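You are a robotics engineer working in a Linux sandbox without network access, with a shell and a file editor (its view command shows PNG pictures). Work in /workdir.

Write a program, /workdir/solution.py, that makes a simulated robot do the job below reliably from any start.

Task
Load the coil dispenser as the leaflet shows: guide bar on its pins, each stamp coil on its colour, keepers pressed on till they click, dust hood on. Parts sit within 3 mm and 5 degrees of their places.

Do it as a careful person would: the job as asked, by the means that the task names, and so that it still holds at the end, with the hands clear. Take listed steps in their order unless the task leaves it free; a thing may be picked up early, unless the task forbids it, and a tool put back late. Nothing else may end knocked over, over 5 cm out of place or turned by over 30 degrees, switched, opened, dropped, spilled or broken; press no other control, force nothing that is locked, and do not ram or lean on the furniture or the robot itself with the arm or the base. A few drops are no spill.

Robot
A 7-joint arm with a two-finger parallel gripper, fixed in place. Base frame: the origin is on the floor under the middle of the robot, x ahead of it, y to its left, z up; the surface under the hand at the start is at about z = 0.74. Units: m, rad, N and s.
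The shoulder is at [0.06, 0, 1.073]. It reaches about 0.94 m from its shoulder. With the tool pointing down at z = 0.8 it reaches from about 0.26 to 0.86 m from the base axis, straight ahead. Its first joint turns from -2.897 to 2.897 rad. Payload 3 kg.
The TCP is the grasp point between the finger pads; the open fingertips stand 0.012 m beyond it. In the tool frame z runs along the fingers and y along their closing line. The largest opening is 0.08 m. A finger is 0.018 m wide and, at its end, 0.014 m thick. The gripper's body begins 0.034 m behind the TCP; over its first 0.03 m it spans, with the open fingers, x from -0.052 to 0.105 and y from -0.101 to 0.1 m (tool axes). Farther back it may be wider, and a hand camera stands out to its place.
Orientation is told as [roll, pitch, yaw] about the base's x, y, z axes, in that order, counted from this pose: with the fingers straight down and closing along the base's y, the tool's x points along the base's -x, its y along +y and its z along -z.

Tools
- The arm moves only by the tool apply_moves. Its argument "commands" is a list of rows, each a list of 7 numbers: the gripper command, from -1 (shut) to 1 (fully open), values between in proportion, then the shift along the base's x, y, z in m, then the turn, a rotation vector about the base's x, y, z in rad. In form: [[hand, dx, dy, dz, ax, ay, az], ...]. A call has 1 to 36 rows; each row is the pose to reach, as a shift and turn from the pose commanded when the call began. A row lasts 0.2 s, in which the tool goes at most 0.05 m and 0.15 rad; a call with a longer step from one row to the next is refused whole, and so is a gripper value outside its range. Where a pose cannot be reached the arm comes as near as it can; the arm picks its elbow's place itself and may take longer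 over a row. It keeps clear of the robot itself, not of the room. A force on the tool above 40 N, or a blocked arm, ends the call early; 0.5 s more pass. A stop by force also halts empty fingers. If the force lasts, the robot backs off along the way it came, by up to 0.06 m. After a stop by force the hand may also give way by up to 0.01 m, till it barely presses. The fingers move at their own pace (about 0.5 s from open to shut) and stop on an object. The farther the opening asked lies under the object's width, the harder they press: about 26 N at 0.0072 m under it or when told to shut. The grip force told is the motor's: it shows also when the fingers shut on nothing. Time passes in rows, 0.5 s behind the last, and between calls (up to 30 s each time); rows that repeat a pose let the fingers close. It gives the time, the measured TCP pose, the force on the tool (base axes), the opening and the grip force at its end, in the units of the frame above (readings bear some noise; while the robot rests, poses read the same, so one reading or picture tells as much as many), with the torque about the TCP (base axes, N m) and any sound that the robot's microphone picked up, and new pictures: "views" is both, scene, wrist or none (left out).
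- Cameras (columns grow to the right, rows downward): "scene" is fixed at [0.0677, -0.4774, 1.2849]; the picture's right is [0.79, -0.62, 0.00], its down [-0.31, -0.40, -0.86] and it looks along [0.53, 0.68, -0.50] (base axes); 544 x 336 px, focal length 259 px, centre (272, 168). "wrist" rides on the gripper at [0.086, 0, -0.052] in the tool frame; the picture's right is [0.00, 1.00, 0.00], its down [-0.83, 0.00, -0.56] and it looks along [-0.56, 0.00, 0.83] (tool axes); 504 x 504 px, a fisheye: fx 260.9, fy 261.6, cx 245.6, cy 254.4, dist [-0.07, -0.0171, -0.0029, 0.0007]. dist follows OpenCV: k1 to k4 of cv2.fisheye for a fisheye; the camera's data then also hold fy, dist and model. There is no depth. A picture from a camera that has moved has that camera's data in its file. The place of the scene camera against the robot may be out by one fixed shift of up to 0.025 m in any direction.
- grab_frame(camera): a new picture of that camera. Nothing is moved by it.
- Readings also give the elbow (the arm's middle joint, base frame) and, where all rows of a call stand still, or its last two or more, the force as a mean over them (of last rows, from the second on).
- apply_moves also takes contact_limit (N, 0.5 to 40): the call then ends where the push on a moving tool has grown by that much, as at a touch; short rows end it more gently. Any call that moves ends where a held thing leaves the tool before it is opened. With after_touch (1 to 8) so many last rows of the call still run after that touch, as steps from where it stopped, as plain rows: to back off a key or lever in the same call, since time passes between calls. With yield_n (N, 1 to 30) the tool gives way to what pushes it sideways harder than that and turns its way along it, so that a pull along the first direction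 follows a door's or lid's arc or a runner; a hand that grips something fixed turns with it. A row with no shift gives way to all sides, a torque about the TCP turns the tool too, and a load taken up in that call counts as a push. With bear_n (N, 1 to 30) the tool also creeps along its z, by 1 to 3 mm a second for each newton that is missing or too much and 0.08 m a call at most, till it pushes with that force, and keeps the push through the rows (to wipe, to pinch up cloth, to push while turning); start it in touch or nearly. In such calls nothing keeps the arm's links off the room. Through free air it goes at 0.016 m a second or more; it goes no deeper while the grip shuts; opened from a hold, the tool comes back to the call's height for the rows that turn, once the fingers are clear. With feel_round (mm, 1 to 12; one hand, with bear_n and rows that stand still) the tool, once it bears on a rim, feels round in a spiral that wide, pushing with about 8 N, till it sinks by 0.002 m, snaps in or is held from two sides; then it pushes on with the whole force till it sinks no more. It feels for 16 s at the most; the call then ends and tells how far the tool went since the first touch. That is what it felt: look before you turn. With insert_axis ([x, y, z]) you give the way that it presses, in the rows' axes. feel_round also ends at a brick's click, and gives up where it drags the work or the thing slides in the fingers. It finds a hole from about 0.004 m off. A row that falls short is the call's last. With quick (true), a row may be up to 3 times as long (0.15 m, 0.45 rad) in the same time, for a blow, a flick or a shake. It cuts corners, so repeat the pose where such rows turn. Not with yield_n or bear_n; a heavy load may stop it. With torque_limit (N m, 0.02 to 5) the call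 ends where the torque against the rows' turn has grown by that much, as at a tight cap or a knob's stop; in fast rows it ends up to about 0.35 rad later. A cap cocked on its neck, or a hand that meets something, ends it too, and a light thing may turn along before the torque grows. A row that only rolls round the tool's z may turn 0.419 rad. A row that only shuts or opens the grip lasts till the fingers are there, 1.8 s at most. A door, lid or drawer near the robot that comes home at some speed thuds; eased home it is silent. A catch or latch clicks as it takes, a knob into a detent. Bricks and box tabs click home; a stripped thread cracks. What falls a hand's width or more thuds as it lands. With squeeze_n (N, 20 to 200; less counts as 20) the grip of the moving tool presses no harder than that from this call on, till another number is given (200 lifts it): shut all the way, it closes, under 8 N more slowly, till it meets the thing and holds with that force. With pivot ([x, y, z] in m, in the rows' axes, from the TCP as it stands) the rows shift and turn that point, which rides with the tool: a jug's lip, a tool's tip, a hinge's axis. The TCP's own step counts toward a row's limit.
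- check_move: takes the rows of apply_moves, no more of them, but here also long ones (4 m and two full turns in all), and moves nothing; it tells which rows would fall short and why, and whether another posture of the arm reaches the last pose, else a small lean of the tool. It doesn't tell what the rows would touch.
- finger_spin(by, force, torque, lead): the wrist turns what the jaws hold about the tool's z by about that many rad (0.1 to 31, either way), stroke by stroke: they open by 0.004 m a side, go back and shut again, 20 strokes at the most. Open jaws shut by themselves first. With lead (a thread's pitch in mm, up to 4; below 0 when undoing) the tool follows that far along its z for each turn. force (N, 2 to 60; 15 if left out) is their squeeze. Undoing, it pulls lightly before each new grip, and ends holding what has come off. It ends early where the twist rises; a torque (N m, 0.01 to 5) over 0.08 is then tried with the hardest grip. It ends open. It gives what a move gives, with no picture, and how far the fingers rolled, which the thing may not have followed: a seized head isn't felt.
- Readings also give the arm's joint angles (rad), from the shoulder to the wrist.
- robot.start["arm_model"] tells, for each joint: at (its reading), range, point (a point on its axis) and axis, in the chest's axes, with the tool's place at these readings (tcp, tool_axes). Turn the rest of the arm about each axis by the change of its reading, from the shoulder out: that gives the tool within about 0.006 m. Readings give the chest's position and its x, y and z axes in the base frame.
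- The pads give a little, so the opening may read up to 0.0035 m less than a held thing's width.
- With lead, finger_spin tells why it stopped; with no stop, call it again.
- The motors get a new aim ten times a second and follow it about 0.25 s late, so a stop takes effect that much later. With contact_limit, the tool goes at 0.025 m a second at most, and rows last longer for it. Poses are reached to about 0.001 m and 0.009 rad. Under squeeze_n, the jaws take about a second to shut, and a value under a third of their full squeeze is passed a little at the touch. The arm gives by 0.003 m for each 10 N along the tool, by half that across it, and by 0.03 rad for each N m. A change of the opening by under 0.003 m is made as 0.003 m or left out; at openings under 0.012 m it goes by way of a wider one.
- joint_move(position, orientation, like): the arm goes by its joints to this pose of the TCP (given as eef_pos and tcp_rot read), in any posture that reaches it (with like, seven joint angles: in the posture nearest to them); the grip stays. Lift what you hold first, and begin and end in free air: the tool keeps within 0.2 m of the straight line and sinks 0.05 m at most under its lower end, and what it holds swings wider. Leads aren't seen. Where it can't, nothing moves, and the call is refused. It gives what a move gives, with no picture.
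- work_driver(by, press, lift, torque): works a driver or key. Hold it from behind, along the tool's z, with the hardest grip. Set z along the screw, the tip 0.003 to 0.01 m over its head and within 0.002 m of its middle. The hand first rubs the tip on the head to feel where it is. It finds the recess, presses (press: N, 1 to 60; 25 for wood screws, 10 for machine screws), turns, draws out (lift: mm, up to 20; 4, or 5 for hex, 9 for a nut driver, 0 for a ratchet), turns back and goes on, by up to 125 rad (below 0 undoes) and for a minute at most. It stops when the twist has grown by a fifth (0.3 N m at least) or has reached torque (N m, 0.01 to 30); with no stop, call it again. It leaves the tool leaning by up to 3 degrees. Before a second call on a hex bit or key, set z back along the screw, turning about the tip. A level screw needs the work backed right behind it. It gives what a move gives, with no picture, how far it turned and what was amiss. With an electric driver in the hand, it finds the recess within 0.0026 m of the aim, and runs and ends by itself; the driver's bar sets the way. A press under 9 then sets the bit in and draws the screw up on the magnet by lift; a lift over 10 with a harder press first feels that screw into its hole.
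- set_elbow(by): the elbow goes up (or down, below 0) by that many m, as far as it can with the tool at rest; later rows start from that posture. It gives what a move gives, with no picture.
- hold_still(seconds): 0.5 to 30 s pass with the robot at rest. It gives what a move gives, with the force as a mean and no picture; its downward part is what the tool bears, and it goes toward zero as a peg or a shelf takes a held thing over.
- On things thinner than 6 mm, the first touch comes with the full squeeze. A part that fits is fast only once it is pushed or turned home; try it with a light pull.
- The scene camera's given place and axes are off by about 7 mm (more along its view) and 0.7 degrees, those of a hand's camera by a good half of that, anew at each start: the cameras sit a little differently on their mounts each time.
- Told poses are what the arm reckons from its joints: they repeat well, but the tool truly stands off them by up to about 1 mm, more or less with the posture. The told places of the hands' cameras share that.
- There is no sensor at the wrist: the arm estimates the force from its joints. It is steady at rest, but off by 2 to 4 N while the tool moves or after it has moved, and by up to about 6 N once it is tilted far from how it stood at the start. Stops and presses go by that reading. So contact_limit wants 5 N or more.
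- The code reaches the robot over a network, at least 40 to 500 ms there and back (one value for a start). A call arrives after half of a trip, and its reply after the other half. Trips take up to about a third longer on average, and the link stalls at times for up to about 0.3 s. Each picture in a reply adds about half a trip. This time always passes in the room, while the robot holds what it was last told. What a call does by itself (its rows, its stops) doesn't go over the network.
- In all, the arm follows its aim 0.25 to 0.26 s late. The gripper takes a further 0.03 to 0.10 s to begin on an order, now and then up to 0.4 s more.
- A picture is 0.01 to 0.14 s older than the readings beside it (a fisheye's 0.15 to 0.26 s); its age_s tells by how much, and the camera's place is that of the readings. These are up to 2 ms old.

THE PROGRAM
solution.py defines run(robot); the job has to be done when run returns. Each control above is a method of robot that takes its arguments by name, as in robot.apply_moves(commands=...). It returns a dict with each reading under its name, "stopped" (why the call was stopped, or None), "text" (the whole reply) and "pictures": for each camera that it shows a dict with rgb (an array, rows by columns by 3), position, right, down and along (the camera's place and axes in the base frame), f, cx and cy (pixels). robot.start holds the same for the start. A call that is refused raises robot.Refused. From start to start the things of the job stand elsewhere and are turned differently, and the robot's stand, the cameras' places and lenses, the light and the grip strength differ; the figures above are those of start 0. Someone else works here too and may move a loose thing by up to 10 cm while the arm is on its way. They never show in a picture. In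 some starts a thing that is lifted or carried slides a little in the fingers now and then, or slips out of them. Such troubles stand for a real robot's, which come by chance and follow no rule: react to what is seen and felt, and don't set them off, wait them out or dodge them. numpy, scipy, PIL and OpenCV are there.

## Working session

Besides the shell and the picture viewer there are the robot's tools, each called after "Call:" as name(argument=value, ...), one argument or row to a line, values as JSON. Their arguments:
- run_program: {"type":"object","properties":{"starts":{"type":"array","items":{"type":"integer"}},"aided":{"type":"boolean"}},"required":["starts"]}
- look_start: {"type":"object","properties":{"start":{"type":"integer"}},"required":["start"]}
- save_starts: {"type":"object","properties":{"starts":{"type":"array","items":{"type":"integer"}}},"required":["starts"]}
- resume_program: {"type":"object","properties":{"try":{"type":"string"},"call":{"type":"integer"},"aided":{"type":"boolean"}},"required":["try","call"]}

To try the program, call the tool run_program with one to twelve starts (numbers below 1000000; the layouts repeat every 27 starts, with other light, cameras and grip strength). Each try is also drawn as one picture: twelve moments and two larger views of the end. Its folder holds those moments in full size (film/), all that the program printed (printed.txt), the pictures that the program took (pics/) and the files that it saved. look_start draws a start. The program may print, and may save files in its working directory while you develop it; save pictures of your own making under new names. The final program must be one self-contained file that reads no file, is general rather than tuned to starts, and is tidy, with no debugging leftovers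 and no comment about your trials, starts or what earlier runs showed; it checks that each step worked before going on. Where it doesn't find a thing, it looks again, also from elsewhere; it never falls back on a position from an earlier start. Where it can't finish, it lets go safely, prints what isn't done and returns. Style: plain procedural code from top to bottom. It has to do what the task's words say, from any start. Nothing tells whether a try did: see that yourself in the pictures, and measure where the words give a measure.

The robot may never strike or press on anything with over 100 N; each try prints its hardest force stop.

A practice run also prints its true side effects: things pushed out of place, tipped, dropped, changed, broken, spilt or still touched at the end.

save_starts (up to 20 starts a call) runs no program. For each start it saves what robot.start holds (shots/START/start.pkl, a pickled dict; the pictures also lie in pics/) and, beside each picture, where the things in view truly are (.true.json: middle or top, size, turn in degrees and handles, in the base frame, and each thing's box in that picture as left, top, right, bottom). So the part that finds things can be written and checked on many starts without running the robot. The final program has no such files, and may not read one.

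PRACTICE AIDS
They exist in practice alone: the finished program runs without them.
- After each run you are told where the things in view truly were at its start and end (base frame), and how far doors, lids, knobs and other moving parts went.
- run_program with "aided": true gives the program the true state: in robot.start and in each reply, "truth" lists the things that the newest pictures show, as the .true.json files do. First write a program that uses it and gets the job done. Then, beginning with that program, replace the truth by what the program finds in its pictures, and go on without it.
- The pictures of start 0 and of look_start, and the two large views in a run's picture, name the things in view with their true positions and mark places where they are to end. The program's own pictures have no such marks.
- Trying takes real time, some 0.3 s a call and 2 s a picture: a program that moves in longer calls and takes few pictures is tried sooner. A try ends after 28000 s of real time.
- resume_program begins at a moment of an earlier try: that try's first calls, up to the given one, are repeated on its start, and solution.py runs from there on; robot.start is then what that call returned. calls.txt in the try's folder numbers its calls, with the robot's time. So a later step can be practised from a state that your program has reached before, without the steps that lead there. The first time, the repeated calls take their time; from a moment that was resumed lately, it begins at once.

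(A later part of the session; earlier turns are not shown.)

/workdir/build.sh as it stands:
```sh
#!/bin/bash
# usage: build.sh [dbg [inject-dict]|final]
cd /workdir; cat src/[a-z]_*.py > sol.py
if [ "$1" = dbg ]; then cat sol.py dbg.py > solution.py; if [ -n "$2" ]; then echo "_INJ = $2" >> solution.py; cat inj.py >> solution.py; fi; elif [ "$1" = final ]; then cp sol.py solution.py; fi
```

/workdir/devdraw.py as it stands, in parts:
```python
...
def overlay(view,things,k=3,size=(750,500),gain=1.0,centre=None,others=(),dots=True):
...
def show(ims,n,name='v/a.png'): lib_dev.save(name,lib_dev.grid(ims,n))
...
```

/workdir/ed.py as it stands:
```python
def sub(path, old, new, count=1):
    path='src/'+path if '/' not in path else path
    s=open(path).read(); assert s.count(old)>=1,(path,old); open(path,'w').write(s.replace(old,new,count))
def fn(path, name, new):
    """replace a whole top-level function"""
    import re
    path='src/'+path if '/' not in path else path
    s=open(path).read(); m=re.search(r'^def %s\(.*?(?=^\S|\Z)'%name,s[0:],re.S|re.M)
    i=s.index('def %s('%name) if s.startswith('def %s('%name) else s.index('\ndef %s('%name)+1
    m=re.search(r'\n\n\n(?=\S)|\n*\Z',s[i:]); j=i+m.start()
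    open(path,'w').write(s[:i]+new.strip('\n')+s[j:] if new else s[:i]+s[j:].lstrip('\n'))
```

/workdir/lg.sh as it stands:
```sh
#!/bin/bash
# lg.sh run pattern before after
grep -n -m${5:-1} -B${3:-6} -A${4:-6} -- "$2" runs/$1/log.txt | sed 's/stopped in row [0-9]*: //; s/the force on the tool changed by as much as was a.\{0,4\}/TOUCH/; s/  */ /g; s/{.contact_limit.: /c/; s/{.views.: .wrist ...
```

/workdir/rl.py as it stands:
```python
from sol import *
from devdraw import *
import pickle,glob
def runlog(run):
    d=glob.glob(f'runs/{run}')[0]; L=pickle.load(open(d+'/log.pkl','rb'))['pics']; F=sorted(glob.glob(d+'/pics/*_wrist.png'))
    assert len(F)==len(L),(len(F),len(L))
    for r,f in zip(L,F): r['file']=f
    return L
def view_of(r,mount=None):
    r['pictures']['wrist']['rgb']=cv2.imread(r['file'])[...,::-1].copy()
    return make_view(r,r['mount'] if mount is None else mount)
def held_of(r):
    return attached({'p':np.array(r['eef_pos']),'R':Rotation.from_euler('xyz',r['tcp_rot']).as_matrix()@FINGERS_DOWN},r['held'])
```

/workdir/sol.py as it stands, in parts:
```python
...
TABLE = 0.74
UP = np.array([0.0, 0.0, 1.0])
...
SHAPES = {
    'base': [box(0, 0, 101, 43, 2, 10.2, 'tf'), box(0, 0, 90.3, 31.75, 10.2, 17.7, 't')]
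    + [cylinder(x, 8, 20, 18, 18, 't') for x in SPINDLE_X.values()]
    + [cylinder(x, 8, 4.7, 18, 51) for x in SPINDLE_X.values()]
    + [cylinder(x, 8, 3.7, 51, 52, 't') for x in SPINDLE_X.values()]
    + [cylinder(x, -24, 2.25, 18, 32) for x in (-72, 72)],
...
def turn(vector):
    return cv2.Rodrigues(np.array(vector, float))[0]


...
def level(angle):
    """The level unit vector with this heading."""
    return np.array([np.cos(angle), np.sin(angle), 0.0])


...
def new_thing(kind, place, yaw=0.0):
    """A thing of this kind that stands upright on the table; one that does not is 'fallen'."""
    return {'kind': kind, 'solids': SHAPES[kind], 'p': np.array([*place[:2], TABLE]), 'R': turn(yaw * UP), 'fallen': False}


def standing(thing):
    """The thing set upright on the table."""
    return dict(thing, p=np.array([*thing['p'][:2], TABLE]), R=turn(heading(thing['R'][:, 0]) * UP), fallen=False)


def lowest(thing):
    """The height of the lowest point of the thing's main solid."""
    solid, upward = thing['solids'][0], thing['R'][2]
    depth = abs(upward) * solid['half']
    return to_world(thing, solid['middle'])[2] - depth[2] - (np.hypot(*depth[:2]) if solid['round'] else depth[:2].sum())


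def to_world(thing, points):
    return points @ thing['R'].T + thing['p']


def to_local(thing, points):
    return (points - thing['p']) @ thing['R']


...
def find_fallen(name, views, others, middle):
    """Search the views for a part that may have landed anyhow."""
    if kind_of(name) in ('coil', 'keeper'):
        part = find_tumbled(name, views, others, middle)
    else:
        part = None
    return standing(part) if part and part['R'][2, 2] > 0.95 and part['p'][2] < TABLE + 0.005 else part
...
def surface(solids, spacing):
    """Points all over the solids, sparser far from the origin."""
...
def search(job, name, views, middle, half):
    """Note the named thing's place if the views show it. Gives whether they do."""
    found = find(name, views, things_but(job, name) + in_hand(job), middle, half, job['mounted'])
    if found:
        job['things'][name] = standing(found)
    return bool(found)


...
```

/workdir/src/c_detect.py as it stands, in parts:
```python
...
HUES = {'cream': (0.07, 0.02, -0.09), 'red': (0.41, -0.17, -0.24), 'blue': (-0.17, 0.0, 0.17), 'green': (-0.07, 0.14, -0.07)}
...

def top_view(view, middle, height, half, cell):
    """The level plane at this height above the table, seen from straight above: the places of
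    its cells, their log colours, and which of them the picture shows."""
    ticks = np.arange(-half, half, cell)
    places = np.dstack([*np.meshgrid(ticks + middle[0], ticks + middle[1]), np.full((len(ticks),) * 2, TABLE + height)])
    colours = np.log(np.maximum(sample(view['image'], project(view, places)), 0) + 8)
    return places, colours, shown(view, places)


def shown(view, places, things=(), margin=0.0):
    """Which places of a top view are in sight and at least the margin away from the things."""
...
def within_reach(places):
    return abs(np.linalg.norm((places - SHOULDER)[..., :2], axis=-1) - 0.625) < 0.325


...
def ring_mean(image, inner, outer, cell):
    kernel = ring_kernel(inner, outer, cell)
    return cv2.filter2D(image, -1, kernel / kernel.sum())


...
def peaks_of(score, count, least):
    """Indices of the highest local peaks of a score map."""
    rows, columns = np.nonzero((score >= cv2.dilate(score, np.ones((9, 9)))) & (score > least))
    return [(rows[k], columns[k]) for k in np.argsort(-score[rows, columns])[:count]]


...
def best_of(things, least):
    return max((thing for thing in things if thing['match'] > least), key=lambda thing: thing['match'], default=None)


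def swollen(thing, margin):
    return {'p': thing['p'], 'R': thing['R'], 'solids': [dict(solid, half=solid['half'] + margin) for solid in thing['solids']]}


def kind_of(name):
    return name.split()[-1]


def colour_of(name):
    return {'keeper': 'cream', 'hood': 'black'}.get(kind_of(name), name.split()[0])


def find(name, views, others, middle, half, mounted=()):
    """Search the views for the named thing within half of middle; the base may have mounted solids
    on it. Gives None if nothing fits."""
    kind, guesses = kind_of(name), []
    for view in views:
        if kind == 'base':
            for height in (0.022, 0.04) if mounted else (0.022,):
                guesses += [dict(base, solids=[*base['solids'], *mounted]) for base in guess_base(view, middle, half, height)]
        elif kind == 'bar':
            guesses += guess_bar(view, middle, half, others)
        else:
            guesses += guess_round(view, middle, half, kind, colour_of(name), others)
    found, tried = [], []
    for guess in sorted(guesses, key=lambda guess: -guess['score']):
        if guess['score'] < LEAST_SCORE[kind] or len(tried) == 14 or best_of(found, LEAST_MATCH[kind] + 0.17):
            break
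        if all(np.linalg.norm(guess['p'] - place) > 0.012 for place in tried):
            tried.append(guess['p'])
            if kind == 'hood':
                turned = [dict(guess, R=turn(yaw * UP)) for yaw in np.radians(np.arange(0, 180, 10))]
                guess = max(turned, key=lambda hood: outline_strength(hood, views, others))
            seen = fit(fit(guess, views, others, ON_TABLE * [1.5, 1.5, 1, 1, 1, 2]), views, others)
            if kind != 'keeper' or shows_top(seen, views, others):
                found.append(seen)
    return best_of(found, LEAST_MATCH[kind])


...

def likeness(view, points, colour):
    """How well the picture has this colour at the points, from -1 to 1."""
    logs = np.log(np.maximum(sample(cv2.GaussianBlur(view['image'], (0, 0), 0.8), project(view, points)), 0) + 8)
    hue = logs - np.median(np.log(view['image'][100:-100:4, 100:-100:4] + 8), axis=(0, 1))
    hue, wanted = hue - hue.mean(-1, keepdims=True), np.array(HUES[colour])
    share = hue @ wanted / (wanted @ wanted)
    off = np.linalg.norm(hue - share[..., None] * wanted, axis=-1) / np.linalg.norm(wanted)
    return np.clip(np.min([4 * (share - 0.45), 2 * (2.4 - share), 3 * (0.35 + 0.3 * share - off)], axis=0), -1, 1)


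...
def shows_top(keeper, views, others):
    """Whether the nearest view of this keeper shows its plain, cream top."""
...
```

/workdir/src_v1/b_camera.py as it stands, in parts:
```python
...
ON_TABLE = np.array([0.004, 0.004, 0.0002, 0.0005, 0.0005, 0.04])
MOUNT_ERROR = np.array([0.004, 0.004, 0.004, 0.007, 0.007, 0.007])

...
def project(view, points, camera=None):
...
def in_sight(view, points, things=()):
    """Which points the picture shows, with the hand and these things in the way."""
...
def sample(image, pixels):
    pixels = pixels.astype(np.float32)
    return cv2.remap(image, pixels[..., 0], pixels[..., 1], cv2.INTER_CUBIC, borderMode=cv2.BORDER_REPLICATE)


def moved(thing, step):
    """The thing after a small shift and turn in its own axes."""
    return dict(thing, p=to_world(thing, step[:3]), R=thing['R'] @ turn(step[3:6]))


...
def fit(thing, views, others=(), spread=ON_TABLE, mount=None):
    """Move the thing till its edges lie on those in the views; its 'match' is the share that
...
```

Call:
run_program(
  starts=[0,2,9],
)

```text
start 0: the program ran to its end; ended at 1520 s after 623 calls; force stops 0; side effects: none; picture: runs/019_start0/film.png
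truly, at the start (base frame, m): coil dispenser base middle [0.581, -0.037, 0.766], turned -98.0 degrees; guide bar middle [0.491, 0.135, 0.745], turned -14.0 degrees; dust hood middle [0.528, -0.229, 0.774], turned 161.0 degrees; red stamp coil middle [0.73, 0.271, 0.752], turned 146.0 degrees; blue stamp coil middle [0.681, -0.061, 0.752], turned 15.0 degrees; green stamp coil middle [0.777, 0.032, 0.752], turned -135.0 degrees; coil keeper middle [0.6, 0.27, 0.746], turned -58.0 degrees; coil keeper middle [0.712, 0.1, 0.746], turned 112.0 degrees
truly, at the end (base frame, m): coil dispenser base middle [0.582, -0.037, 0.766], turned -98.0 degrees; guide bar middle [0.558, -0.033, 0.763], turned -98.0 degrees; dust hood middle [0.528, -0.229, 0.774], turned 161.0 degrees; red stamp coil middle [0.599, 0.019, 0.771], turned 163.0 degrees; blue stamp coil middle [0.59, -0.039, 0.771], turned -41.0 degrees; green stamp coil middle [0.581, -0.095, 0.771], turned -136.0 degrees; coil keeper middle [0.6, 0.27, 0.746], turned -58.0 degrees; coil keeper middle [0.47, -0.007, 0.746], turned 31.0 degrees; coil keeper middle [0.598, 0.019, 0.789], turned 109.0 degrees; star type middle [0.605, -0.38, 0.752], turned -86.0 degrees
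red coil: it slipped out of the fingers
blue coil: it slipped out of the fingers
green coil: it slipped out of the fingers
red keeper: it slipped out of the fingers
blue keeper: it slipped out of the fingers
blue keeper: it does not go down onto its seat
blue keeper: it does not go down onto its seat
blue keeper: it does not go down onto its seat
blue keeper: it does not go down onto its seat
blue keeper: it does not go down onto its seat
blue keeper: it does not go down onto its seat
blue keeper: it does not go down onto its seat
blue keeper: it does not go down onto its seat
blue keeper: it does not go down onto its seat
blue keeper: it does not go down onto its seat
blue keeper: it does not go down onto its seat
blue keeper: it does not go down onto its seat
Stopped: the blue keeper could not be mounted.
Not mounted: blue keeper, green keeper, hood
calls 620 pics 112 real 1229s cpu 147s

start 2: the program ran to its end; ended at 1815 s after 680 calls; force stops 0; side effects: none; picture: runs/019_start2/film.png
truly, at the start (base frame, m): coil dispenser base middle [0.558, 0.448, 0.766], turned -44.0 degrees; guide bar middle [0.46, 0.354, 0.745], turned -12.0 degrees; dust hood middle [0.687, 0.235, 0.774], turned -131.0 degrees; red stamp coil middle [0.349, 0.54, 0.752], turned 97.0 degrees; blue stamp coil middle [0.419, 0.607, 0.752], turned 119.0 degrees; green stamp coil middle [0.347, 0.667, 0.752], turned -28.0 degrees; coil keeper middle [0.414, 0.507, 0.746], turned -13.0 degrees; coil keeper middle [0.568, 0.55, 0.746], turned 16.0 degrees; coil keeper middle [0.371, 0.452, 0.746], turned 60.0 degrees
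truly, at the end (base frame, m): coil dispenser base middle [0.558, 0.448, 0.766], turned -44.0 degrees; guide bar middle [0.542, 0.432, 0.763], turned -44.0 degrees; dust hood middle [0.687, 0.235, 0.774], turned -131.0 degrees; red stamp coil middle [0.522, 0.494, 0.771], turned 95.0 degrees; blue stamp coil middle [0.564, 0.454, 0.771], turned -179.0 degrees; green stamp coil middle [0.606, 0.415, 0.771], turned -96.0 degrees; coil keeper middle [0.522, 0.494, 0.789], turned -102.0 degrees; coil keeper middle [0.492, 0.592, 0.746], turned -93.0 degrees; coil keeper middle [0.371, 0.452, 0.746], turned 60.0 degrees
red coil: it slipped out of the fingers
blue coil: the fingers did not close on it properly
blue coil: it slipped out of the fingers
red keeper: it slipped out of the fingers
blue keeper: it slipped out of the fingers
blue keeper: it does not go down onto its seat
blue keeper: it does not go down onto its seat
blue keeper: it does not go down onto its seat
blue keeper: it does not go down onto its seat
blue keeper: it does not go down onto its seat
blue keeper: it does not go down onto its seat
blue keeper: it does not go down onto its seat
blue keeper: it does not go down onto its seat
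blue keeper: it does not go down onto its seat
blue keeper: it does not go down onto its seat
blue keeper: it does not go down onto its seat
blue keeper: it does not go down onto its seat
Stopped: the blue keeper could not be mounted.
Not mounted: blue keeper, green keeper, hood
calls 674 pics 120 real 1247s cpu 157s

start 9: the program ran to its end; ended at 828 s after 395 calls; force stops 0; side effects: none; picture: runs/019_start9/film.png
truly, at the start (base frame, m): coil dispenser base middle [0.628, 0.122, 0.766], turned 89.0 degrees; guide bar middle [0.519, 0.16, 0.745], turned -77.0 degrees; dust hood middle [0.727, -0.104, 0.774], turned -66.0 degrees; red stamp coil middle [0.597, 0.347, 0.752], turned 145.0 degrees; blue stamp coil middle [0.746, 0.305, 0.752], turned 58.0 degrees; green stamp coil middle [0.758, 0.056, 0.752], turned -65.0 degrees; coil keeper middle [0.807, 0.465, 0.746], turned -72.0 degrees; coil keeper middle [0.692, 0.391, 0.746], turned -91.0 degrees
truly, at the end (base frame, m): coil dispenser base middle [0.628, 0.122, 0.766], turned 89.0 degrees; guide bar middle [0.653, 0.122, 0.763], turned -91.0 degrees; dust hood middle [0.727, -0.104, 0.774], turned -66.0 degrees; red stamp coil middle [0.619, 0.064, 0.771], turned 146.0 degrees; blue stamp coil middle [0.621, 0.122, 0.771], turned -47.0 degrees; green stamp coil middle [0.622, 0.18, 0.771], turned -31.0 degrees; coil keeper middle [0.531, -0.007, 0.751], turned -179.0 degrees; coil keeper middle [0.692, 0.391, 0.746], turned -91.0 degrees; coil keeper middle [0.757, 0.171, 0.746], turned -169.0 degrees; star type middle [0.605, -0.23, 0.752], turned -86.0 degrees; letter l type middle [0.665, -0.23, 0.752], turned 88.0 degrees
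blue coil: it slipped out of the fingers
red keeper: it slipped out of the fingers
red keeper: it has shifted in the fingers
red keeper: it did not click
red keeper: it did not click
red keeper: it did not click
red keeper: it did not click
red keeper: it has shifted in the fingers
red keeper: it does not go down onto its seat
red keeper: it has shifted in the fingers
red keeper: it has shifted in the fingers
red keeper: it has shifted in the fingers
red keeper: it does not go down onto its seat
Stopped: the red keeper could not be mounted.
Not mounted: red keeper, blue keeper, green keeper, hood
calls 392 pics 73 real 618s cpu 100s
```

```bash
cd /workdir && ./lg.sh 019_start0 "INJECTED DROP blue keeper" 1 62; echo; grep -h "find_fallen\|INJ\|find [a-z ]*: [a-z]" runs/019_start[29]/log.txt | sed 's/  */ /g' | tail -n +9 | cut -c1-150 | head -50
```

```text
382- #193 t369 4 rows -> [606.3 -0.4 816.7 | 1.7 -1.6 77.9] err 0.6 F[ 0.5 0.6 -0.1] w21.3 q3 0.12 q5 -0.04
383: INJECTED DROP blue keeper
384- #195 t372 1 rows -> [584.3 -20.1 816.8 | 2.0 -1.7 77.9] err 0.4 F[-0.4 0.3 0.1] w0.0 q3 0.13 q5 -0.03
385- !! RuntimeError('it slipped out of the fingers')
386- !! RuntimeError('it slipped out of the fingers')
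387- #196 t372 1 rows -> [584.0 -20.1 837.8 | 2.0 -1.7 77.9] err 0.5 F[ 0.3 0.3 -0.2] w0.0 q3 0.13 q5 -0.02
388- untwist_arm 
389- pick_up blue keeper
390- locate blue keeper
391- #197 t377 20 rows -> [584.1 -19.7 889.6 | 0.3 -10.1 -60.1] err 0.5 F[-0.5 -0.4 0.4] w0.0 q3 -0.39 q5 -0.15
392- #198 t378 4 rows -> [584.1 -20.3 899.8 | -0.1 -11.4 -88.3] err 0.5 F[-0.9 0.8 0.5] w0.0 q3 -0.51 q5 -0.15
393- #199 t379 1 rows  -> [584.2 -19.9 899.7 | -0.1 -11.5 -88.0] err 0.4 F[-0.7 1.5 0.8] w0.0 pic49 q3 -0.51 q5 -0.15
394- #200 t381 9 rows -> [583.4 -20.0 900.4 | 0.0 -11.3 -24.5] err 0.9 F[-1.5 -1. 0.5] w0.0 q3 -0.32 q5 -0.08
395- #201 t382 1 rows  -> [583.5 -20.2 900.5 | 0.0 -11.3 -24.7] err 0.6 F[-1.6 -0.9 0.4] w0.0 pic50 q3 -0.32 q5 -0.08
396- #202 t384 9 rows -> [584.1 -20.5 900.1 | -0.1 -11.5 38.4] err 0.5 F[-1.3 -0.9 -0.2] w0.0 q3 -0.03 q5 0.32
397- #203 t385 1 rows  -> [584.1 -20.4 900.1 | -0.1 -11.5 38.2] err 0.3 F[-1.3 -0.9 -0.2] w0.0 pic51 q3 -0.03 q5 0.32
398- #204 t388 9 rows -> [583.9 -19.9 899.7 | 0.0 -11.6 101.2] err 0.4 F[ 0.7 -0.1 -0.1] w0.0 q3 0.08 q5 0.27
399- #205 t388 1 rows  -> [583.9 -19.9 899.8 | 0.0 -11.6 100.9] err 0.4 F[ 0.7 -0.1 -0.1] w0.0 pic52 q3 0.08 q5 0.27
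400- find blue keeper: None (2.4s)
401- fit base (581.3 -37.0 740.1) yaw -98.4 m0.82 n356 s0.41 d[-0. -0.1 0.1] r[-0. -0. -0.1] 
402- find_fallen blue keeper: keeper (634.4 -31.4 745.0) yaw -2.5 m0.55 n0 s0.00 axis [57.3 11.2 81.2] fallen True (10.9s)
403- plan_grasp : [643.8 -31.2 757.3 | 0.0 48.0 -7.5] w31 final False gap 6.1 (2.7s)
404- #206 t409 20 rows -> [636.1 -29.1 850.5 | 0.2 40.2 6.6] err 1.0 F[-0.7 1.1 0.2] w31.0 q3 -0.25 q5 0.07
405- #207 t410 3 rows -> [643.8 -30.7 842.1 | 0.2 48.1 -7.4] err 0.6 F[0.1 1.6 1.8] w31.0 q3 -0.24 q5 0.20
406- #208 t414 17 rows c9} -> [644.2 -31.8 757.5 | 0.2 48.1 -7.4] err 0.7 F[1.2 1.5 1.7] w31.0 q3 -0.21 q5 0.21
407- #209 t415 1 rows -> [644.2 -31.8 757.5 | 0.2 48.1 -7.4] err 0.6 F[1.2 1.4 1.6] w20.5 q3 -0.21 q5 0.21
408- #210 t416 3 rows -> [643.6 -31.1 819.6 | 0.0 48.2 -7.3] err 0.9 F[-0.1 1.1 0.6] w20.5 q3 -0.22 q5 0.20
409- set_down blue keeper
410- plan_set_down : [738.5 -47.0 755.4 | 0.0 13.7 -3.6] (1.2s)
411- #211 t419 6 rows -> [738.4 -47.0 817.7 | -0.0 13.6 -3.9] err 0.4 F[-0.9 0.1 0.6] w20.5 q3 -0.26 q5 0.22
412- #212 t422 13 rows c8} -> [739.0 -47.7 763.2 | 0.0 13.7 -3.9] err 9.3 F[0.8 0.7 0.2] w20.5 TOUCH q3 -0.24 q5 0.23
413- #213 t424 1 rows -> [738.9 -47.7 763.0 | 0.0 13.7 -3.9] err 0.2 F[0.5 0.2 0.5] w31.5 q3 -0.24 q5 0.23
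414- #214 t425 4 rows -> [738.3 -46.5 839.8 | 0.1 13.6 -3.9] err 1.6 F[-0.4 0.3 0. ] w31.5 q3 -0.26 q5 0.21
415- untwist_arm 
416- #215 t427 7 rows -> [518.5 -32.7 970.2 | -0.2 0.1 -3.6] err 0.6 F[-0.2 -0.4 0.7] w31.5 q3 -0.33 q5 -0.06
417- pick_up blue keeper
418- plan_grasp : [738.1 -49.0 754.5 | 0.0 0.0 -3.9] w31 final True gap 26.4 (0.1s)
419- #216 t430 7 rows -> [738.1 -49.5 840.1 | -0.1 0.2 -3.7] err 0.8 F[-0.4 -0.1 0.2] w31.5 q3 0.04 q5 -0.04
420- #217 t431 1 rows  -> [737.8 -49.1 839.4 | -0.1 0.0 -3.7] err 0.4 F[-0.8 -0.7 0.1] w31.5 pic53 q3 0.04 q5 -0.04
421- fit keeper (741.9 -48.0 740.0) yaw -3.9 m0.91 n49 s0.00 d[3.7 1.3 0. ] r[-0. -0. -0.] 
422- fit base (582.6 -37.8 740.0) yaw -97.6 m0.68 n122 s0.41 d[ 0.6 1.4 -0. ] r[-0. 0. 0.8] 
423- plan_grasp : [741.9 -48.0 754.5 | 0.0 0.0 -3.9] w31 final True gap 28.4 (0.0s)
424- #218 t432 1 rows -> [741.9 -47.7 839.7 | -0.1 0.0 -3.7] err 0.4 F[-1.1 -1.2 0.5] w31.5 q3 0.04 q5 -0.04
425- #219 t436 18 rows c9} -> [741.8 -48.1 754.8 | -0.1 0.0 -4.2] err 0.5 F[-0.2 0. 1.5] w31.5 q3 0.03 q5 -0.04
426- #220 t437 1 rows -> [741.8 -48.0 754.3 | -0.1 0.0 -4.2] err 0.4 F[-0.3 0.6 0.9] w21.0 q3 0.03 q5 -0.04
427- #221 t438 3 rows -> [741.8 -48.4 816.5 | -0.1 0.0 -4.2] err 0.5 F[0.2 0.2 0.8] w21.0 q3 0.03 q5 -0.04
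428- mount blue keeper
429- line_up blue keeper
430- plan_seat blue keeper: [590.5 -38.8 797.5 | 0.0 0.0 82.4] (0.0s)
431- #222 t442 12 rows -> [590.9 -38.3 816.5 | 0.3 -0.0 82.3] err 0.7 F[-1. -0.5 0.2] w21.0 q3 0.33 q5 -0.29
432- #223 t442 1 rows  -> [590.7 -38.5 816.1 | 0.2 0.0 82.2] err 0.5 F[-1. -0.8 0.8] w21.0 pic54 q3 0.33 q5 -0.30
433- track_held 
434- fit keeper (590.8 -37.0 801.9) yaw 82.2 m0.86 n23 s0.00 d[1.5 0. 0.3] r[-0. -1.2 -0. ] 
435- fit base (581.3 -37.0 740.3) yaw -98.3 m0.73 n246 s0.41 d[-0.6 -1.5 0.3] r[-0. -0. -0.7] 
436- plan_seat blue keeper: [589.0 -39.3 797.2 | 0.0 1.2 81.7] (0.0s)
437- #224 t443 1 rows -> [588.7 -39.0 815.7 | -0.1 1.2 81.7] err 0.7 F[ 0.2 -0.4 2. ] w21.0 q3 0.31 q5 -0.32
438- #225 t444 1 rows  -> [588.8 -39.3 815.7 | 0.0 1.1 81.7] err 0.5 F[ 0.2 -0.3 2. ] w21.0 pic55 q3 0.31 q5 -0.32
439- track_held 
440- fit keeper (588.9 -37.7 801.1) yaw 81.7 m0.85 n23 s0.00 d[ 0.3 0.1 -0.4] r[0. 0.3 0. ] 
441- fit base (581.2 -36.6 740.1) yaw -98.3 m0.75 n245 s0.41 d[-0.3 -0.1 0.1] r[-0. 0. 0.1] 
442- plan_seat blue keeper: [589.0 -39.4 797.6 | 0.0 0.9 81.7] (0.0s)
443- #226 t445 1 rows -> [588.7 -39.6 816.7 | 0.0 1.1 81.7] err 0.4 F[-0.4 0.1 0.4] w21.0 q3 0.31 q5 -0.32
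444- #227 t446 5 rows c8} -> [588.9 -39.5 805.9 | -0.1 1.1 81.7] err 9.8 F[ 0.3 -0.2 1.6] w21.0 TOUCH q3 0.30 q5 -0.34
445- #228 t463 8 rows {'bear_n': 10, 'feel_round': 4} -> [588.4 -40.1 805.1 | -0.4 0.8 82.9] err 1.7 F[ 0.1 -0.5 9. ] w21.0 q3 0.30 q5 -0.34 l's z of: [4.363, -2.793] the tool went since the

 find bar: bar (459.8 353.6 740.0) yaw 168.1 m0.86 n632 s0.63 (10.7s)
 INJECTED DROP red coil
 find_fallen red coil: coil (427.0 502.5 749.4) yaw 1.8 m0.65 n0 s0.00 axis [ 38.7 -14.2 91.1] fallen True (8.8s)
 find blue coil: coil (489.9 658.5 739.8) yaw -0.0 m0.86 n88 s0.39 (0.1s)
 INJECTED DROP blue coil
 find blue coil: coil (637.8 503.0 739.5) yaw 0.0 m0.85 n353 s0.49 (0.7s)
 INJECTED DROP red keeper
 find_fallen red keeper: keeper (444.7 533.9 753.0) yaw -152.5 m0.75 n0 s0.00 axis [ 2.8 0.7 -100. ] fallen True (4.6s)
 find_fallen red keeper: keeper (390.2 581.2 746.2) yaw 3.2 m0.62 n0 s0.00 axis [-23. 44.4 86.6] fallen True (4.0s)
 find_fallen red keeper: keeper (403.0 587.4 751.7) yaw 17.5 m0.76 n0 s0.00 axis [-28.2 95.7 -6.7] fallen True (4.0s)
 find red keeper: keeper (387.0 579.3 739.8) yaw 0.0 m0.90 n117 s0.33 (0.7s)
 INJECTED DROP blue keeper
 find_fallen blue keeper: keeper (582.7 538.0 741.8) yaw -0.8 m0.31 n0 s0.00 axis [ 3.8 62.2 78.2] fallen True (11.7s)
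 find base: base (621.8 122.7 739.9) yaw 88.1 m0.81 n316 s0.38 (2.7s)
 find red coil: coil (596.3 346.2 739.7) yaw 0.0 m0.82 n381 s0.32 (1.7s)
 find blue coil: coil (745.7 304.7 739.6) yaw 0.0 m0.85 n447 s0.35 (1.8s)
 find green coil: coil (757.5 55.6 739.7) yaw 0.0 m0.83 n447 s0.37 (1.7s)
 find hood: hood (726.3 -104.2 739.7) yaw 113.8 m0.64 n1454 s0.33 (19.6s)
 find red keeper: keeper (806.7 463.8 739.8) yaw 0.0 m0.84 n197 s0.34 (2.0s)
 find blue keeper: keeper (692.3 390.3 739.9) yaw 0.0 m0.86 n206 s0.34 (1.9s)
 find green keeper: keeper (757.0 170.9 739.8) yaw 0.0 m0.86 n245 s0.33 (1.6s)
 find bar: bar (518.6 159.2 740.1) yaw 103.1 m0.94 n658 s0.66 (10.1s)
 INJECTED DROP blue coil
 find_fallen blue coil: coil (709.7 266.5 760.2) yaw 55.9 m0.49 n0 s0.00 axis [ 90.3 -42.4 7.4] fallen True (7.5s)
 INJECTED DROP red keeper
 find_fallen red keeper: keeper (636.1 129.9 788.7) yaw -5.6 m0.72 n0 s0.00 axis [-62.2 -21.4 75.3] fallen True (4.2s)
```

```bash
cd /workdir && cat > t_fall.py <<'EOF'
from rl import *
import re,sys,time,os
def cases(run):
    out=[];pics=[]
    for l in open(f'runs/{run}/log.txt'):
        if 'locate ' in l: pics=[]
        m=re.search(r' pic(\d+)',l)
        if m: pics.append(int(m.group(1)))
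        m=re.search(r'find_fallen ([a-z ]+):',l)
        if m: out.append((run,m.group(1),pics[-4:])); pics=[]
    return out
_c={}
def case_data(c):
    run,name,pics=c
    if run not in _c: _c.clear(); _c[run]=runlog(run)
    L=_c[run]; V=[view_of(L[i]) for i in pics]; T=L[min(pics[-1]+1,len(L)-1)]['things']
    return V,[t for n,t in T.items() if n!=name],np.array(L[pics[-1]]['eef_pos'])
if __name__=='__main__':
    C=[c for r in sys.argv[1].split(',') for d in sorted(glob.glob('runs/'+r)) for c in cases(os.path.basename(d))]
    sel=eval(sys.argv[2]) if len(sys.argv)>2 else range(len(C)); ims=[]
    for i in sel:
        c=C[i]; V,O,m=case_data(c); t0=time.time(); k=find_fallen(c[1],V,O,m)
        print(i,*c,'%.1fs'%(time.time()-t0),k and (np.round(k['p']*1000,1).tolist(),np.round(k['R'][:,2],2).tolist(),round(float(k['match']),2),k['fallen'],round(1000*(lowest(k)-TABLE),1)))
        if k is None: ims+=[cv2.resize(np.clip(v['image'],0,255).astype(np.uint8)[:400,52:452],(190,190),interpolation=cv2.INTER_AREA) for v in V]
        else: ims+=[overlay(v,[dict(k,solids=[dict(k['solids'][0],edges='tfs')]+k['solids'][1:]*(k['kind'] in('bar','hood')))],k={'keeper':3,'coil':1.8}.get(k['kind'],.65),size=(190,190),gain=1.3) for v in V]
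        ims+=[np.zeros((190,190,3),np.uint8)]*(4-len(V))
    show(ims,8); print(len(C))
EOF
OMP_NUM_THREADS=1 python t_fall.py '019_*'
```

```text
0 019_start0 blue coil [26, 27, 28, 29] 9.0s ([640.2, -51.2, 748.1], [0.32, -0.1, 0.94], 0.7, True, np.float64(0.7))
1 019_start0 blue keeper [49, 50, 51, 52] 13.9s ([641.1, -30.9, 754.4], [-0.57, -0.04, -0.82], 0.54, True, np.float64(-1.7))
2 019_start2 red coil [16, 17, 18, 19] 7.4s ([426.7, 501.7, 748.8], [0.38, -0.12, 0.92], 0.65, True, np.float64(0.0))
3 019_start2 red keeper [40, 41, 42, 43] 3.9s ([444.6, 533.6, 753.1], [0.04, 0.04, -1.0], 0.75, True, np.float64(0.5))
4 019_start2 red keeper [44, 45, 46, 47] 4.2s ([386.2, 582.7, 747.5], [0.54, 0.18, 0.82], 0.62, True, np.float64(1.2))
5 019_start2 red keeper [49, 50, 51, 52] 4.2s ([403.2, 587.3, 752.0], [-0.29, 0.96, -0.04], 0.76, True, np.float64(0.5))
6 019_start2 blue keeper [61, 62, 63, 64] 11.1s ([582.4, 537.8, 741.7], [-0.0, 0.62, 0.78], 0.33, True, np.float64(-5.1))
7 019_start9 blue coil [19, 20, 21, 22] 7.6s ([711.1, 268.1, 758.7], [0.91, -0.42, 0.02], 0.49, True, np.float64(-3.5))
8 019_start9 red keeper [31, 32, 33, 34] 4.4s ([630.1, 127.6, 788.2], [0.37, 0.13, 0.92], 0.75, True, np.float64(43.9))
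9
```

View /workdir/v/a.png

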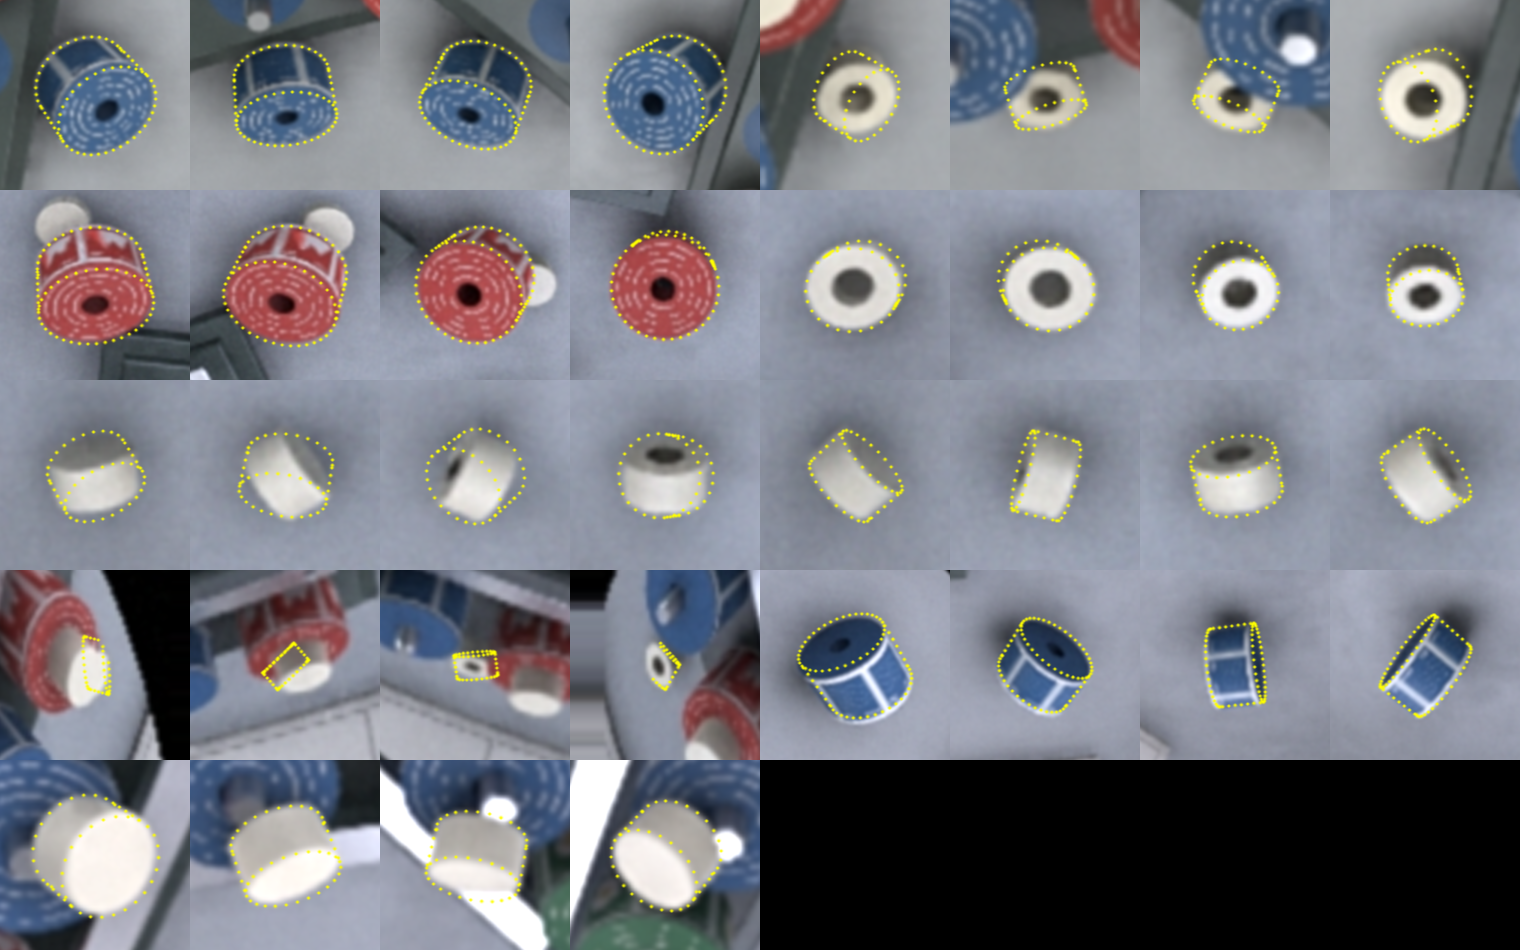

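```bash
cd /workdir && cat > t_e.py <<'EOF'
from ed import *
C='c_detect.py'
s=open('src/'+C).read(); s=s[:s.index('def likeness(')]
s+='''def likeness(view, colour):
    """How well each pixel has this colour, from 0 to 1."""
    logs = np.log(cv2.GaussianBlur(view['image'], (0, 0), 0.8) + 8)
    hue = logs - np.median(logs[100:-100:4, 100:-100:4], axis=(0, 1))
    hue, wanted = hue - hue.mean(2, keepdims=True), np.float32(HUES[colour])
    share = hue @ wanted / (wanted @ wanted)
    off = np.linalg.norm(hue - share[..., None] * wanted, axis=2) / np.linalg.norm(wanted)
    return np.clip(np.min([4 * (share - 0.35), 2 * (2.6 - share), 3 * (0.45 + 0.3 * share - off)], axis=0), 0, 1)


def silhouette(view, thing, solid):
    """The pixels that one solid of the thing covers."""
    pixels = project(view, to_world(thing, surface([solid], max(solid['half']) / 3)))
    return cv2.fillConvexPoly(np.zeros(view['rgb'].shape[:2], np.uint8), cv2.convexHull(np.int32(pixels + 0.5)), 1) > 0


def unexplained(view, colour, others):
    """The likeness to this colour, but for the leaflet and the known keepers, discs and spindles."""
    worth = likeness(view, colour)
    for thing in others:
        for solid in swollen(thing, 0.001)['solids']:
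            mimics = abs(solid['half'][0] - 0.012) < 0.001 if colour == 'cream' else thing['kind'] == 'base'
            if thing['kind'] == 'leaflet' or solid['round'] and mimics:
                worth[silhouette(view, thing, solid)] = 0
    return worth


def guess_spots(views, worths, size, middle):
    """Middles of blobs of this radius on which the views agree, from the table up to the spindles' tips."""
    cell, spots = 0.003, []
    for height in np.arange(0.008, 0.06, 0.004):
        places = level_grid(middle, height, 0.3, cell)
        worth = np.mean([sample(worth, project(view, places)) for view, worth in zip(views, worths)], axis=0).clip(0) ** 1.5
        score = (ring_mean(worth, 0, size, cell) - ring_mean(worth, 1.5 * size, 2 * size, cell)) * within_reach(places)
        spots += [(score[at], places[at]) for at in peaks_of(score, 3, 0.07)]
    middles = []
    for _, place in sorted(spots, key=lambda spot: -spot[0]):
        if all(np.linalg.norm((place - other)[:2]) > 1.5 * size for other in middles):
            middles.append(place)
    return middles[:3]


def find_tumbled(name, views, others, middle):
    """Search the views for a coil or keeper in any pose, on the table or on other things."""
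    kind, found = kind_of(name), []
    solid, worths = dict(SHAPES[kind][0], edges='tfs'), [unexplained(view, colour_of(name), others) for view in views]
    tilts = [0 * UP] + [tilt * level(2 * np.pi * k / count) for tilt, count in ((0.5, 6), (1.0, 10), (1.57, 13)) for k in range(count)]
    for place in guess_spots(views, worths, solid['half'][0], middle):
        for tilt in tilts:
            part = dict(new_thing(kind, place), solids=[solid], p=place - turn(tilt) @ solid['middle'], R=turn(tilt), fallen=True)
            part = fit(fit(part, views, others, TUMBLED), views, others, TUMBLED / 2)
            colour = np.mean([worth[silhouette(view, part, solid)].mean() for view, worth in zip(views, worths)])
            if lowest(part) > TABLE - 0.003:
                found.append(dict(part, solids=SHAPES[kind], match=part['match'] * min(1.0, 0.4 + colour) * (colour > 0.15)))
        if best_of(found, 0.6):
            break
    part = best_of(found, 0.35)
    return part and right_way_round(part, views, others)


def top_vote(part, view, others):
    """Above 0 if the view speaks for this end of a coil or keeper being its top, else below. A
    keeper has a hole in its foot only, a coil has dashes on its top only."""
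    half = part['solids'][0]['half']
    sight = to_local(part, view['camera']['p']) - half[2] * UP
    facing = sight[2] / np.linalg.norm(sight)
    rings = np.array([[share * level(angle) for angle in np.arange(0, 6.28, 0.1)] for share in (0.18, 0.5, 0.6, 0.7, 0.8)])
    points = to_world(part, half[0] * rings + 2 * half[2] * UP * (facing > 0))
    light = np.log(sample(view['image'], project(view, points)).min(2).clip(0) + 8)
    if part['kind'] == 'keeper':
        is_top = np.median(light[0]) > np.median(light[3]) - 0.25
    else:
        is_top = np.median(light[1:].std(1)) > 0.06
    return facing * abs(facing) * (1 if is_top else -1) * in_sight(view, points[3], others).mean()


def right_way_round(part, views, others):
    """The coil or keeper, turned over if the views show that it lies the other way round."""
    if sum(top_vote(part, view, others) for view in views) >= 0:
        return part
    return dict(moved(part, np.array([0, 0, 2 * part['solids'][0]['half'][2], np.pi, 0, 0])), fallen=True)


def is_cream(keeper, views):
    ring = to_world(keeper, np.array([[0.008 * level(angle) + 0.012 * UP for angle in range(12)]]))
    return max(np.median(sample(likeness(view, 'cream'), project(view, ring))) for view in views) > 0.5


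def find_fallen(name, views, others, middle):
    """Search the views for a part that may have landed anyhow."""
    if kind_of(name) in ('coil', 'keeper'):
        part = find_tumbled(name, views, others, middle)
    else:
        part = None
    return standing(part) if part and part['R'][2, 2] > 0.97 and part['p'][2] < TABLE + 0.004 else part
'''
open('src/'+C,'w').write(s)
sub(C,"shows_top(seen, views, others)","is_cream(seen, views)")
fn(C,'top_view','''
def level_grid(middle, height, half, cell):
    """The places of the cells of a level square at this height above the table."""
    ticks = np.arange(-half, half, cell)
    return np.dstack([*np.meshgrid(ticks + middle[0], ticks + middle[1]), np.full((len(ticks),) * 2, TABLE + height)])


def top_view(view, middle, height, half, cell):
    """A level square as seen from straight above: its places, their log colours, and which of
    them the picture shows."""
    places = level_grid(middle, height, half, cell)
    colours = np.log(np.maximum(sample(view['image'], project(view, places)), 0) + 8)
    return places, colours, shown(view, places)
''')
sub('b_camera.py',"MOUNT_ERROR =","TUMBLED = np.array([0.003, 0.003, 0.003, 0.2, 0.2, 0.001])\nMOUNT_ERROR =")
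EOF
python t_e.py && ./build.sh && OMP_NUM_THREADS=1 python t_fall.py '019_*'
```

```text
0 019_start0 blue coil [26, 27, 28, 29] 5.9s ([639.9, -51.9, 746.6], [0.29, -0.05, 0.95], 0.83, True, np.float64(-0.0))
1 019_start0 blue keeper [49, 50, 51, 52] 6.3s ([637.3, -30.9, 751.9], [-0.01, 0.01, -1.0], 0.85, True, np.float64(-0.3))
2 019_start2 red coil [16, 17, 18, 19] 6.8s ([426.7, 501.6, 746.9], [0.33, -0.08, 0.94], 0.82, True, np.float64(-0.7))
3 019_start2 red keeper [40, 41, 42, 43] 5.2s ([444.5, 534.1, 751.8], [-0.01, 0.02, -1.0], 0.87, True, np.float64(-0.5))
4 019_start2 red keeper [44, 45, 46, 47] 5.7s ([394.7, 582.2, 750.5], [-0.94, 0.33, -0.01], 0.81, True, np.float64(-0.6))
5 019_start2 red keeper [49, 50, 51, 52] 5.4s ([402.8, 587.4, 750.4], [-0.27, 0.96, 0.01], 0.78, True, np.float64(-0.6))
6 019_start2 blue keeper [61, 62, 63, 64] 11.3s None
7 019_start9 blue coil [19, 20, 21, 22] 7.8s ([733.3, 255.8, 761.7], [-0.92, 0.4, -0.0], 0.85, True, np.float64(-0.6))
8 019_start9 red keeper [31, 32, 33, 34] 7.1s ([629.4, 127.0, 787.9], [0.42, 0.22, 0.88], 0.91, True, np.float64(42.6))
9/workdir/sol.py:579: RuntimeWarning: Mean of empty slice.
  colour = np.mean([worth[silhouette(view, part, solid)].mean() for view, worth in zip(views, worths)])
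numpy/_core/_methods.py:144: RuntimeWarning: invalid value encountered in divide
  ret = ret.dtype.type(ret / rcount)
```

View /workdir/v/a.png

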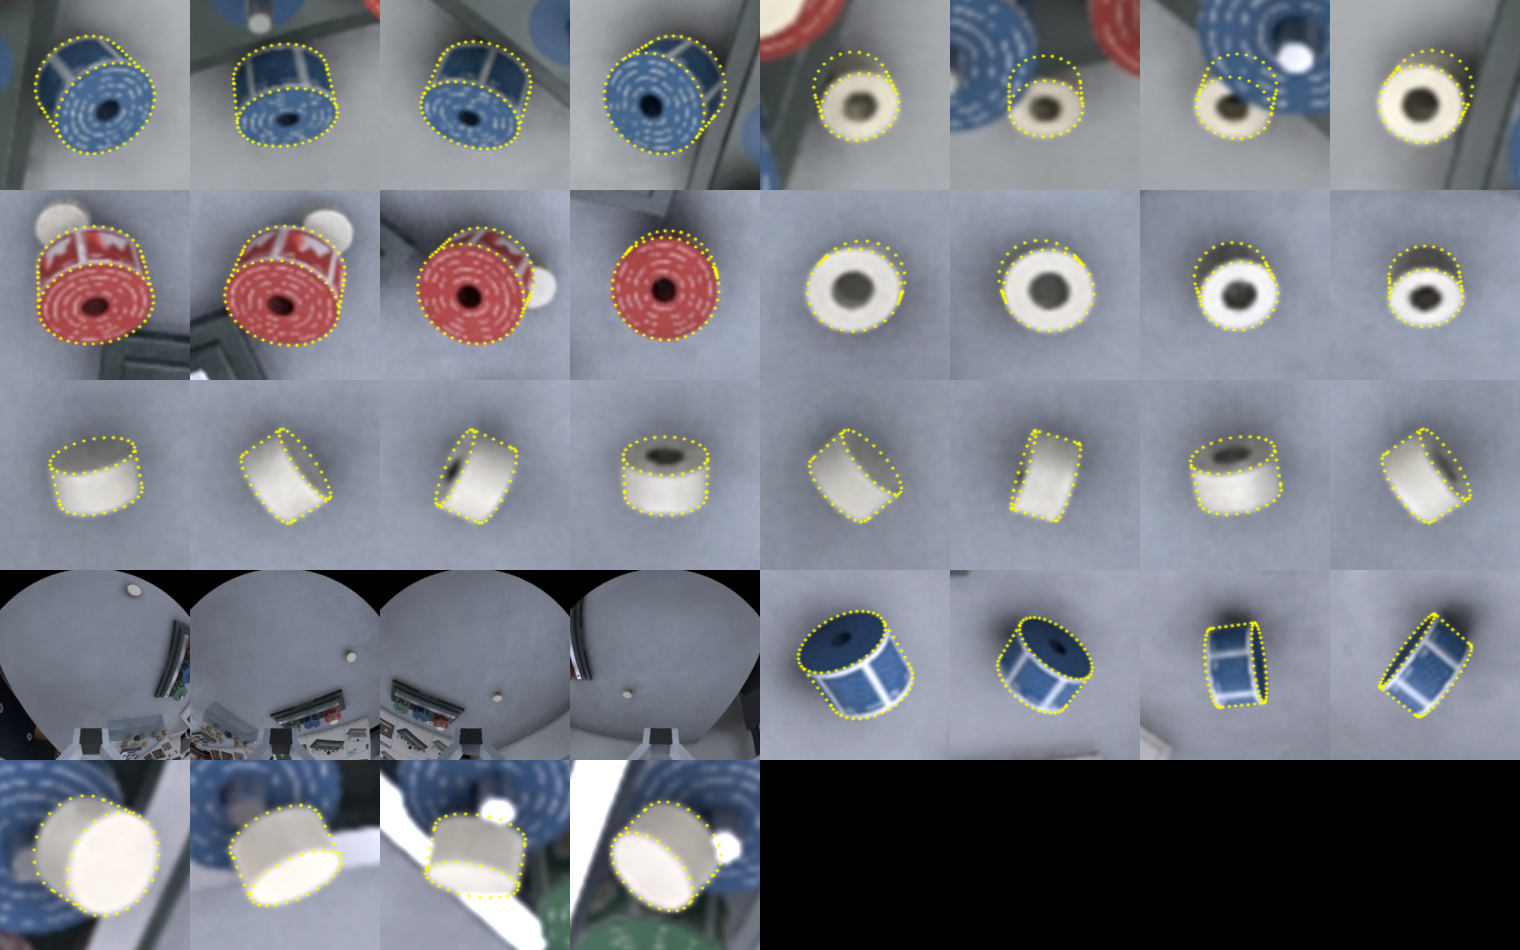

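```bash
cd /workdir && cat > t_tmp.py <<'EOF'
from t_fall import *
def meas(part,view):
    half = part['solids'][0]['half']
    sight = to_local(part, view['camera']['p']) - half[2] * UP
    facing = sight[2] / np.linalg.norm(sight)
    rings = np.array([[share * level(angle) for angle in np.arange(0, 6.28, 0.1)] for share in (0.18, 0.5, 0.6, 0.7, 0.8)])
    points = to_world(part, half[0] * rings + 2 * half[2] * UP * (facing > 0))
    light = np.log(sample(view['image'], project(view, points)).min(2).clip(0) + 8)
    return round(facing,2), round(float(np.median(light[0])-np.median(light[3]) if part['kind']=='keeper' else np.median(light[1:].std(1))),3)
for run in ('014_start0','015_start29','015_start30','015_start32','017_start55','017_start61','017_start70','019_start2','019_start9'):
    L=runlog(run); o=run
    for n in ('red coil','blue coil','green coil','red keeper','blue keeper'):
        c=[r for r in L if n in r['things'] and r['held'] is None and np.linalg.norm(np.array(r['eef_pos'])-r['things'][n]['p']-[0,0,.1])<.045]
        if c:
            v=view_of(c[0]); t=fit(c[0]['things'][n],[v]); o+=' %s%s m%.2f'%(n[0]+n.split()[1][0],meas(t,v)[1],t['match'])
    print(o)
C=[c for d in ('019_start0','019_start2','019_start9') for c in cases(d)]
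for i in (0,1,2,4,5,7,8):
    V,O,m=case_data(C[i]); k=find_fallen(C[i][1],V,O,m); print(i,k['kind'],[tuple(map(float,meas(k,v))) for v in V])
EOF
OMP_NUM_THREADS=1 python t_tmp.py 2>&1 | grep -v Warn
```

```text
014_start0 rc0.106 m0.87 bc0.109 m0.92 gc0.082 m0.87 rk-0.004 m0.79 bk0.001 m0.90
015_start29 rc0.11 m0.86 bc0.117 m0.83 gc0.106 m0.80 rk-0.011 m0.82 bk-0.008 m0.73
015_start30 rc0.08 m0.89 bc0.096 m0.90 gc0.084 m0.87 rk0.005 m0.91 bk0.002 m0.90
015_start32 rc0.098 m0.91 bc0.116 m0.91 gc0.102 m0.82 rk0.007 m0.71 bk0.012 m0.83
017_start55 rc0.075 m0.83 bc0.099 m0.89 gc0.092 m0.83 rk0.001 m0.82 bk0.004 m0.79
017_start61 rc0.096 m0.84 bc0.105 m0.87 gc0.087 m0.84 rk0.002 m0.81 bk0.006 m0.78
017_start70 rc0.08 m0.87 bc0.119 m0.85 gc0.09 m0.89 rk-0.001 m0.86
019_start2 rc0.08 m0.85 bc0.105 m0.89 gc0.083 m0.88 rk0.002 m0.78 bk-0.008 m0.87
019_start9 rc0.081 m0.85 bc0.101 m0.85 gc0.093 m0.83 rk0.003 m0.85
0 coil [(0.75, 0.093), (0.6, 0.133), (0.63, 0.136), (0.83, 0.135)]
1 keeper [(-0.83, -0.927), (-0.77, -1.175), (-0.8, -1.261), (-0.9, -1.394)]
2 coil [(0.74, 0.1), (0.76, 0.098), (0.89, 0.12), (0.97, 0.127)]
4 keeper [(0.41, -0.023), (0.25, 0.002), (-0.23, -0.816), (-0.49, -0.93)]
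5 keeper [(0.33, 0.0), (-0.13, -0.196), (-0.44, -0.676), (-0.27, -0.33)]
7 coil [(0.5, 0.061), (0.5, 0.066), (0.19, 0.125), (-0.17, 0.154)]
8 keeper [(0.76, 0.005), (0.42, -0.021), (0.36, 0.003), (0.58, -0.007)]
```

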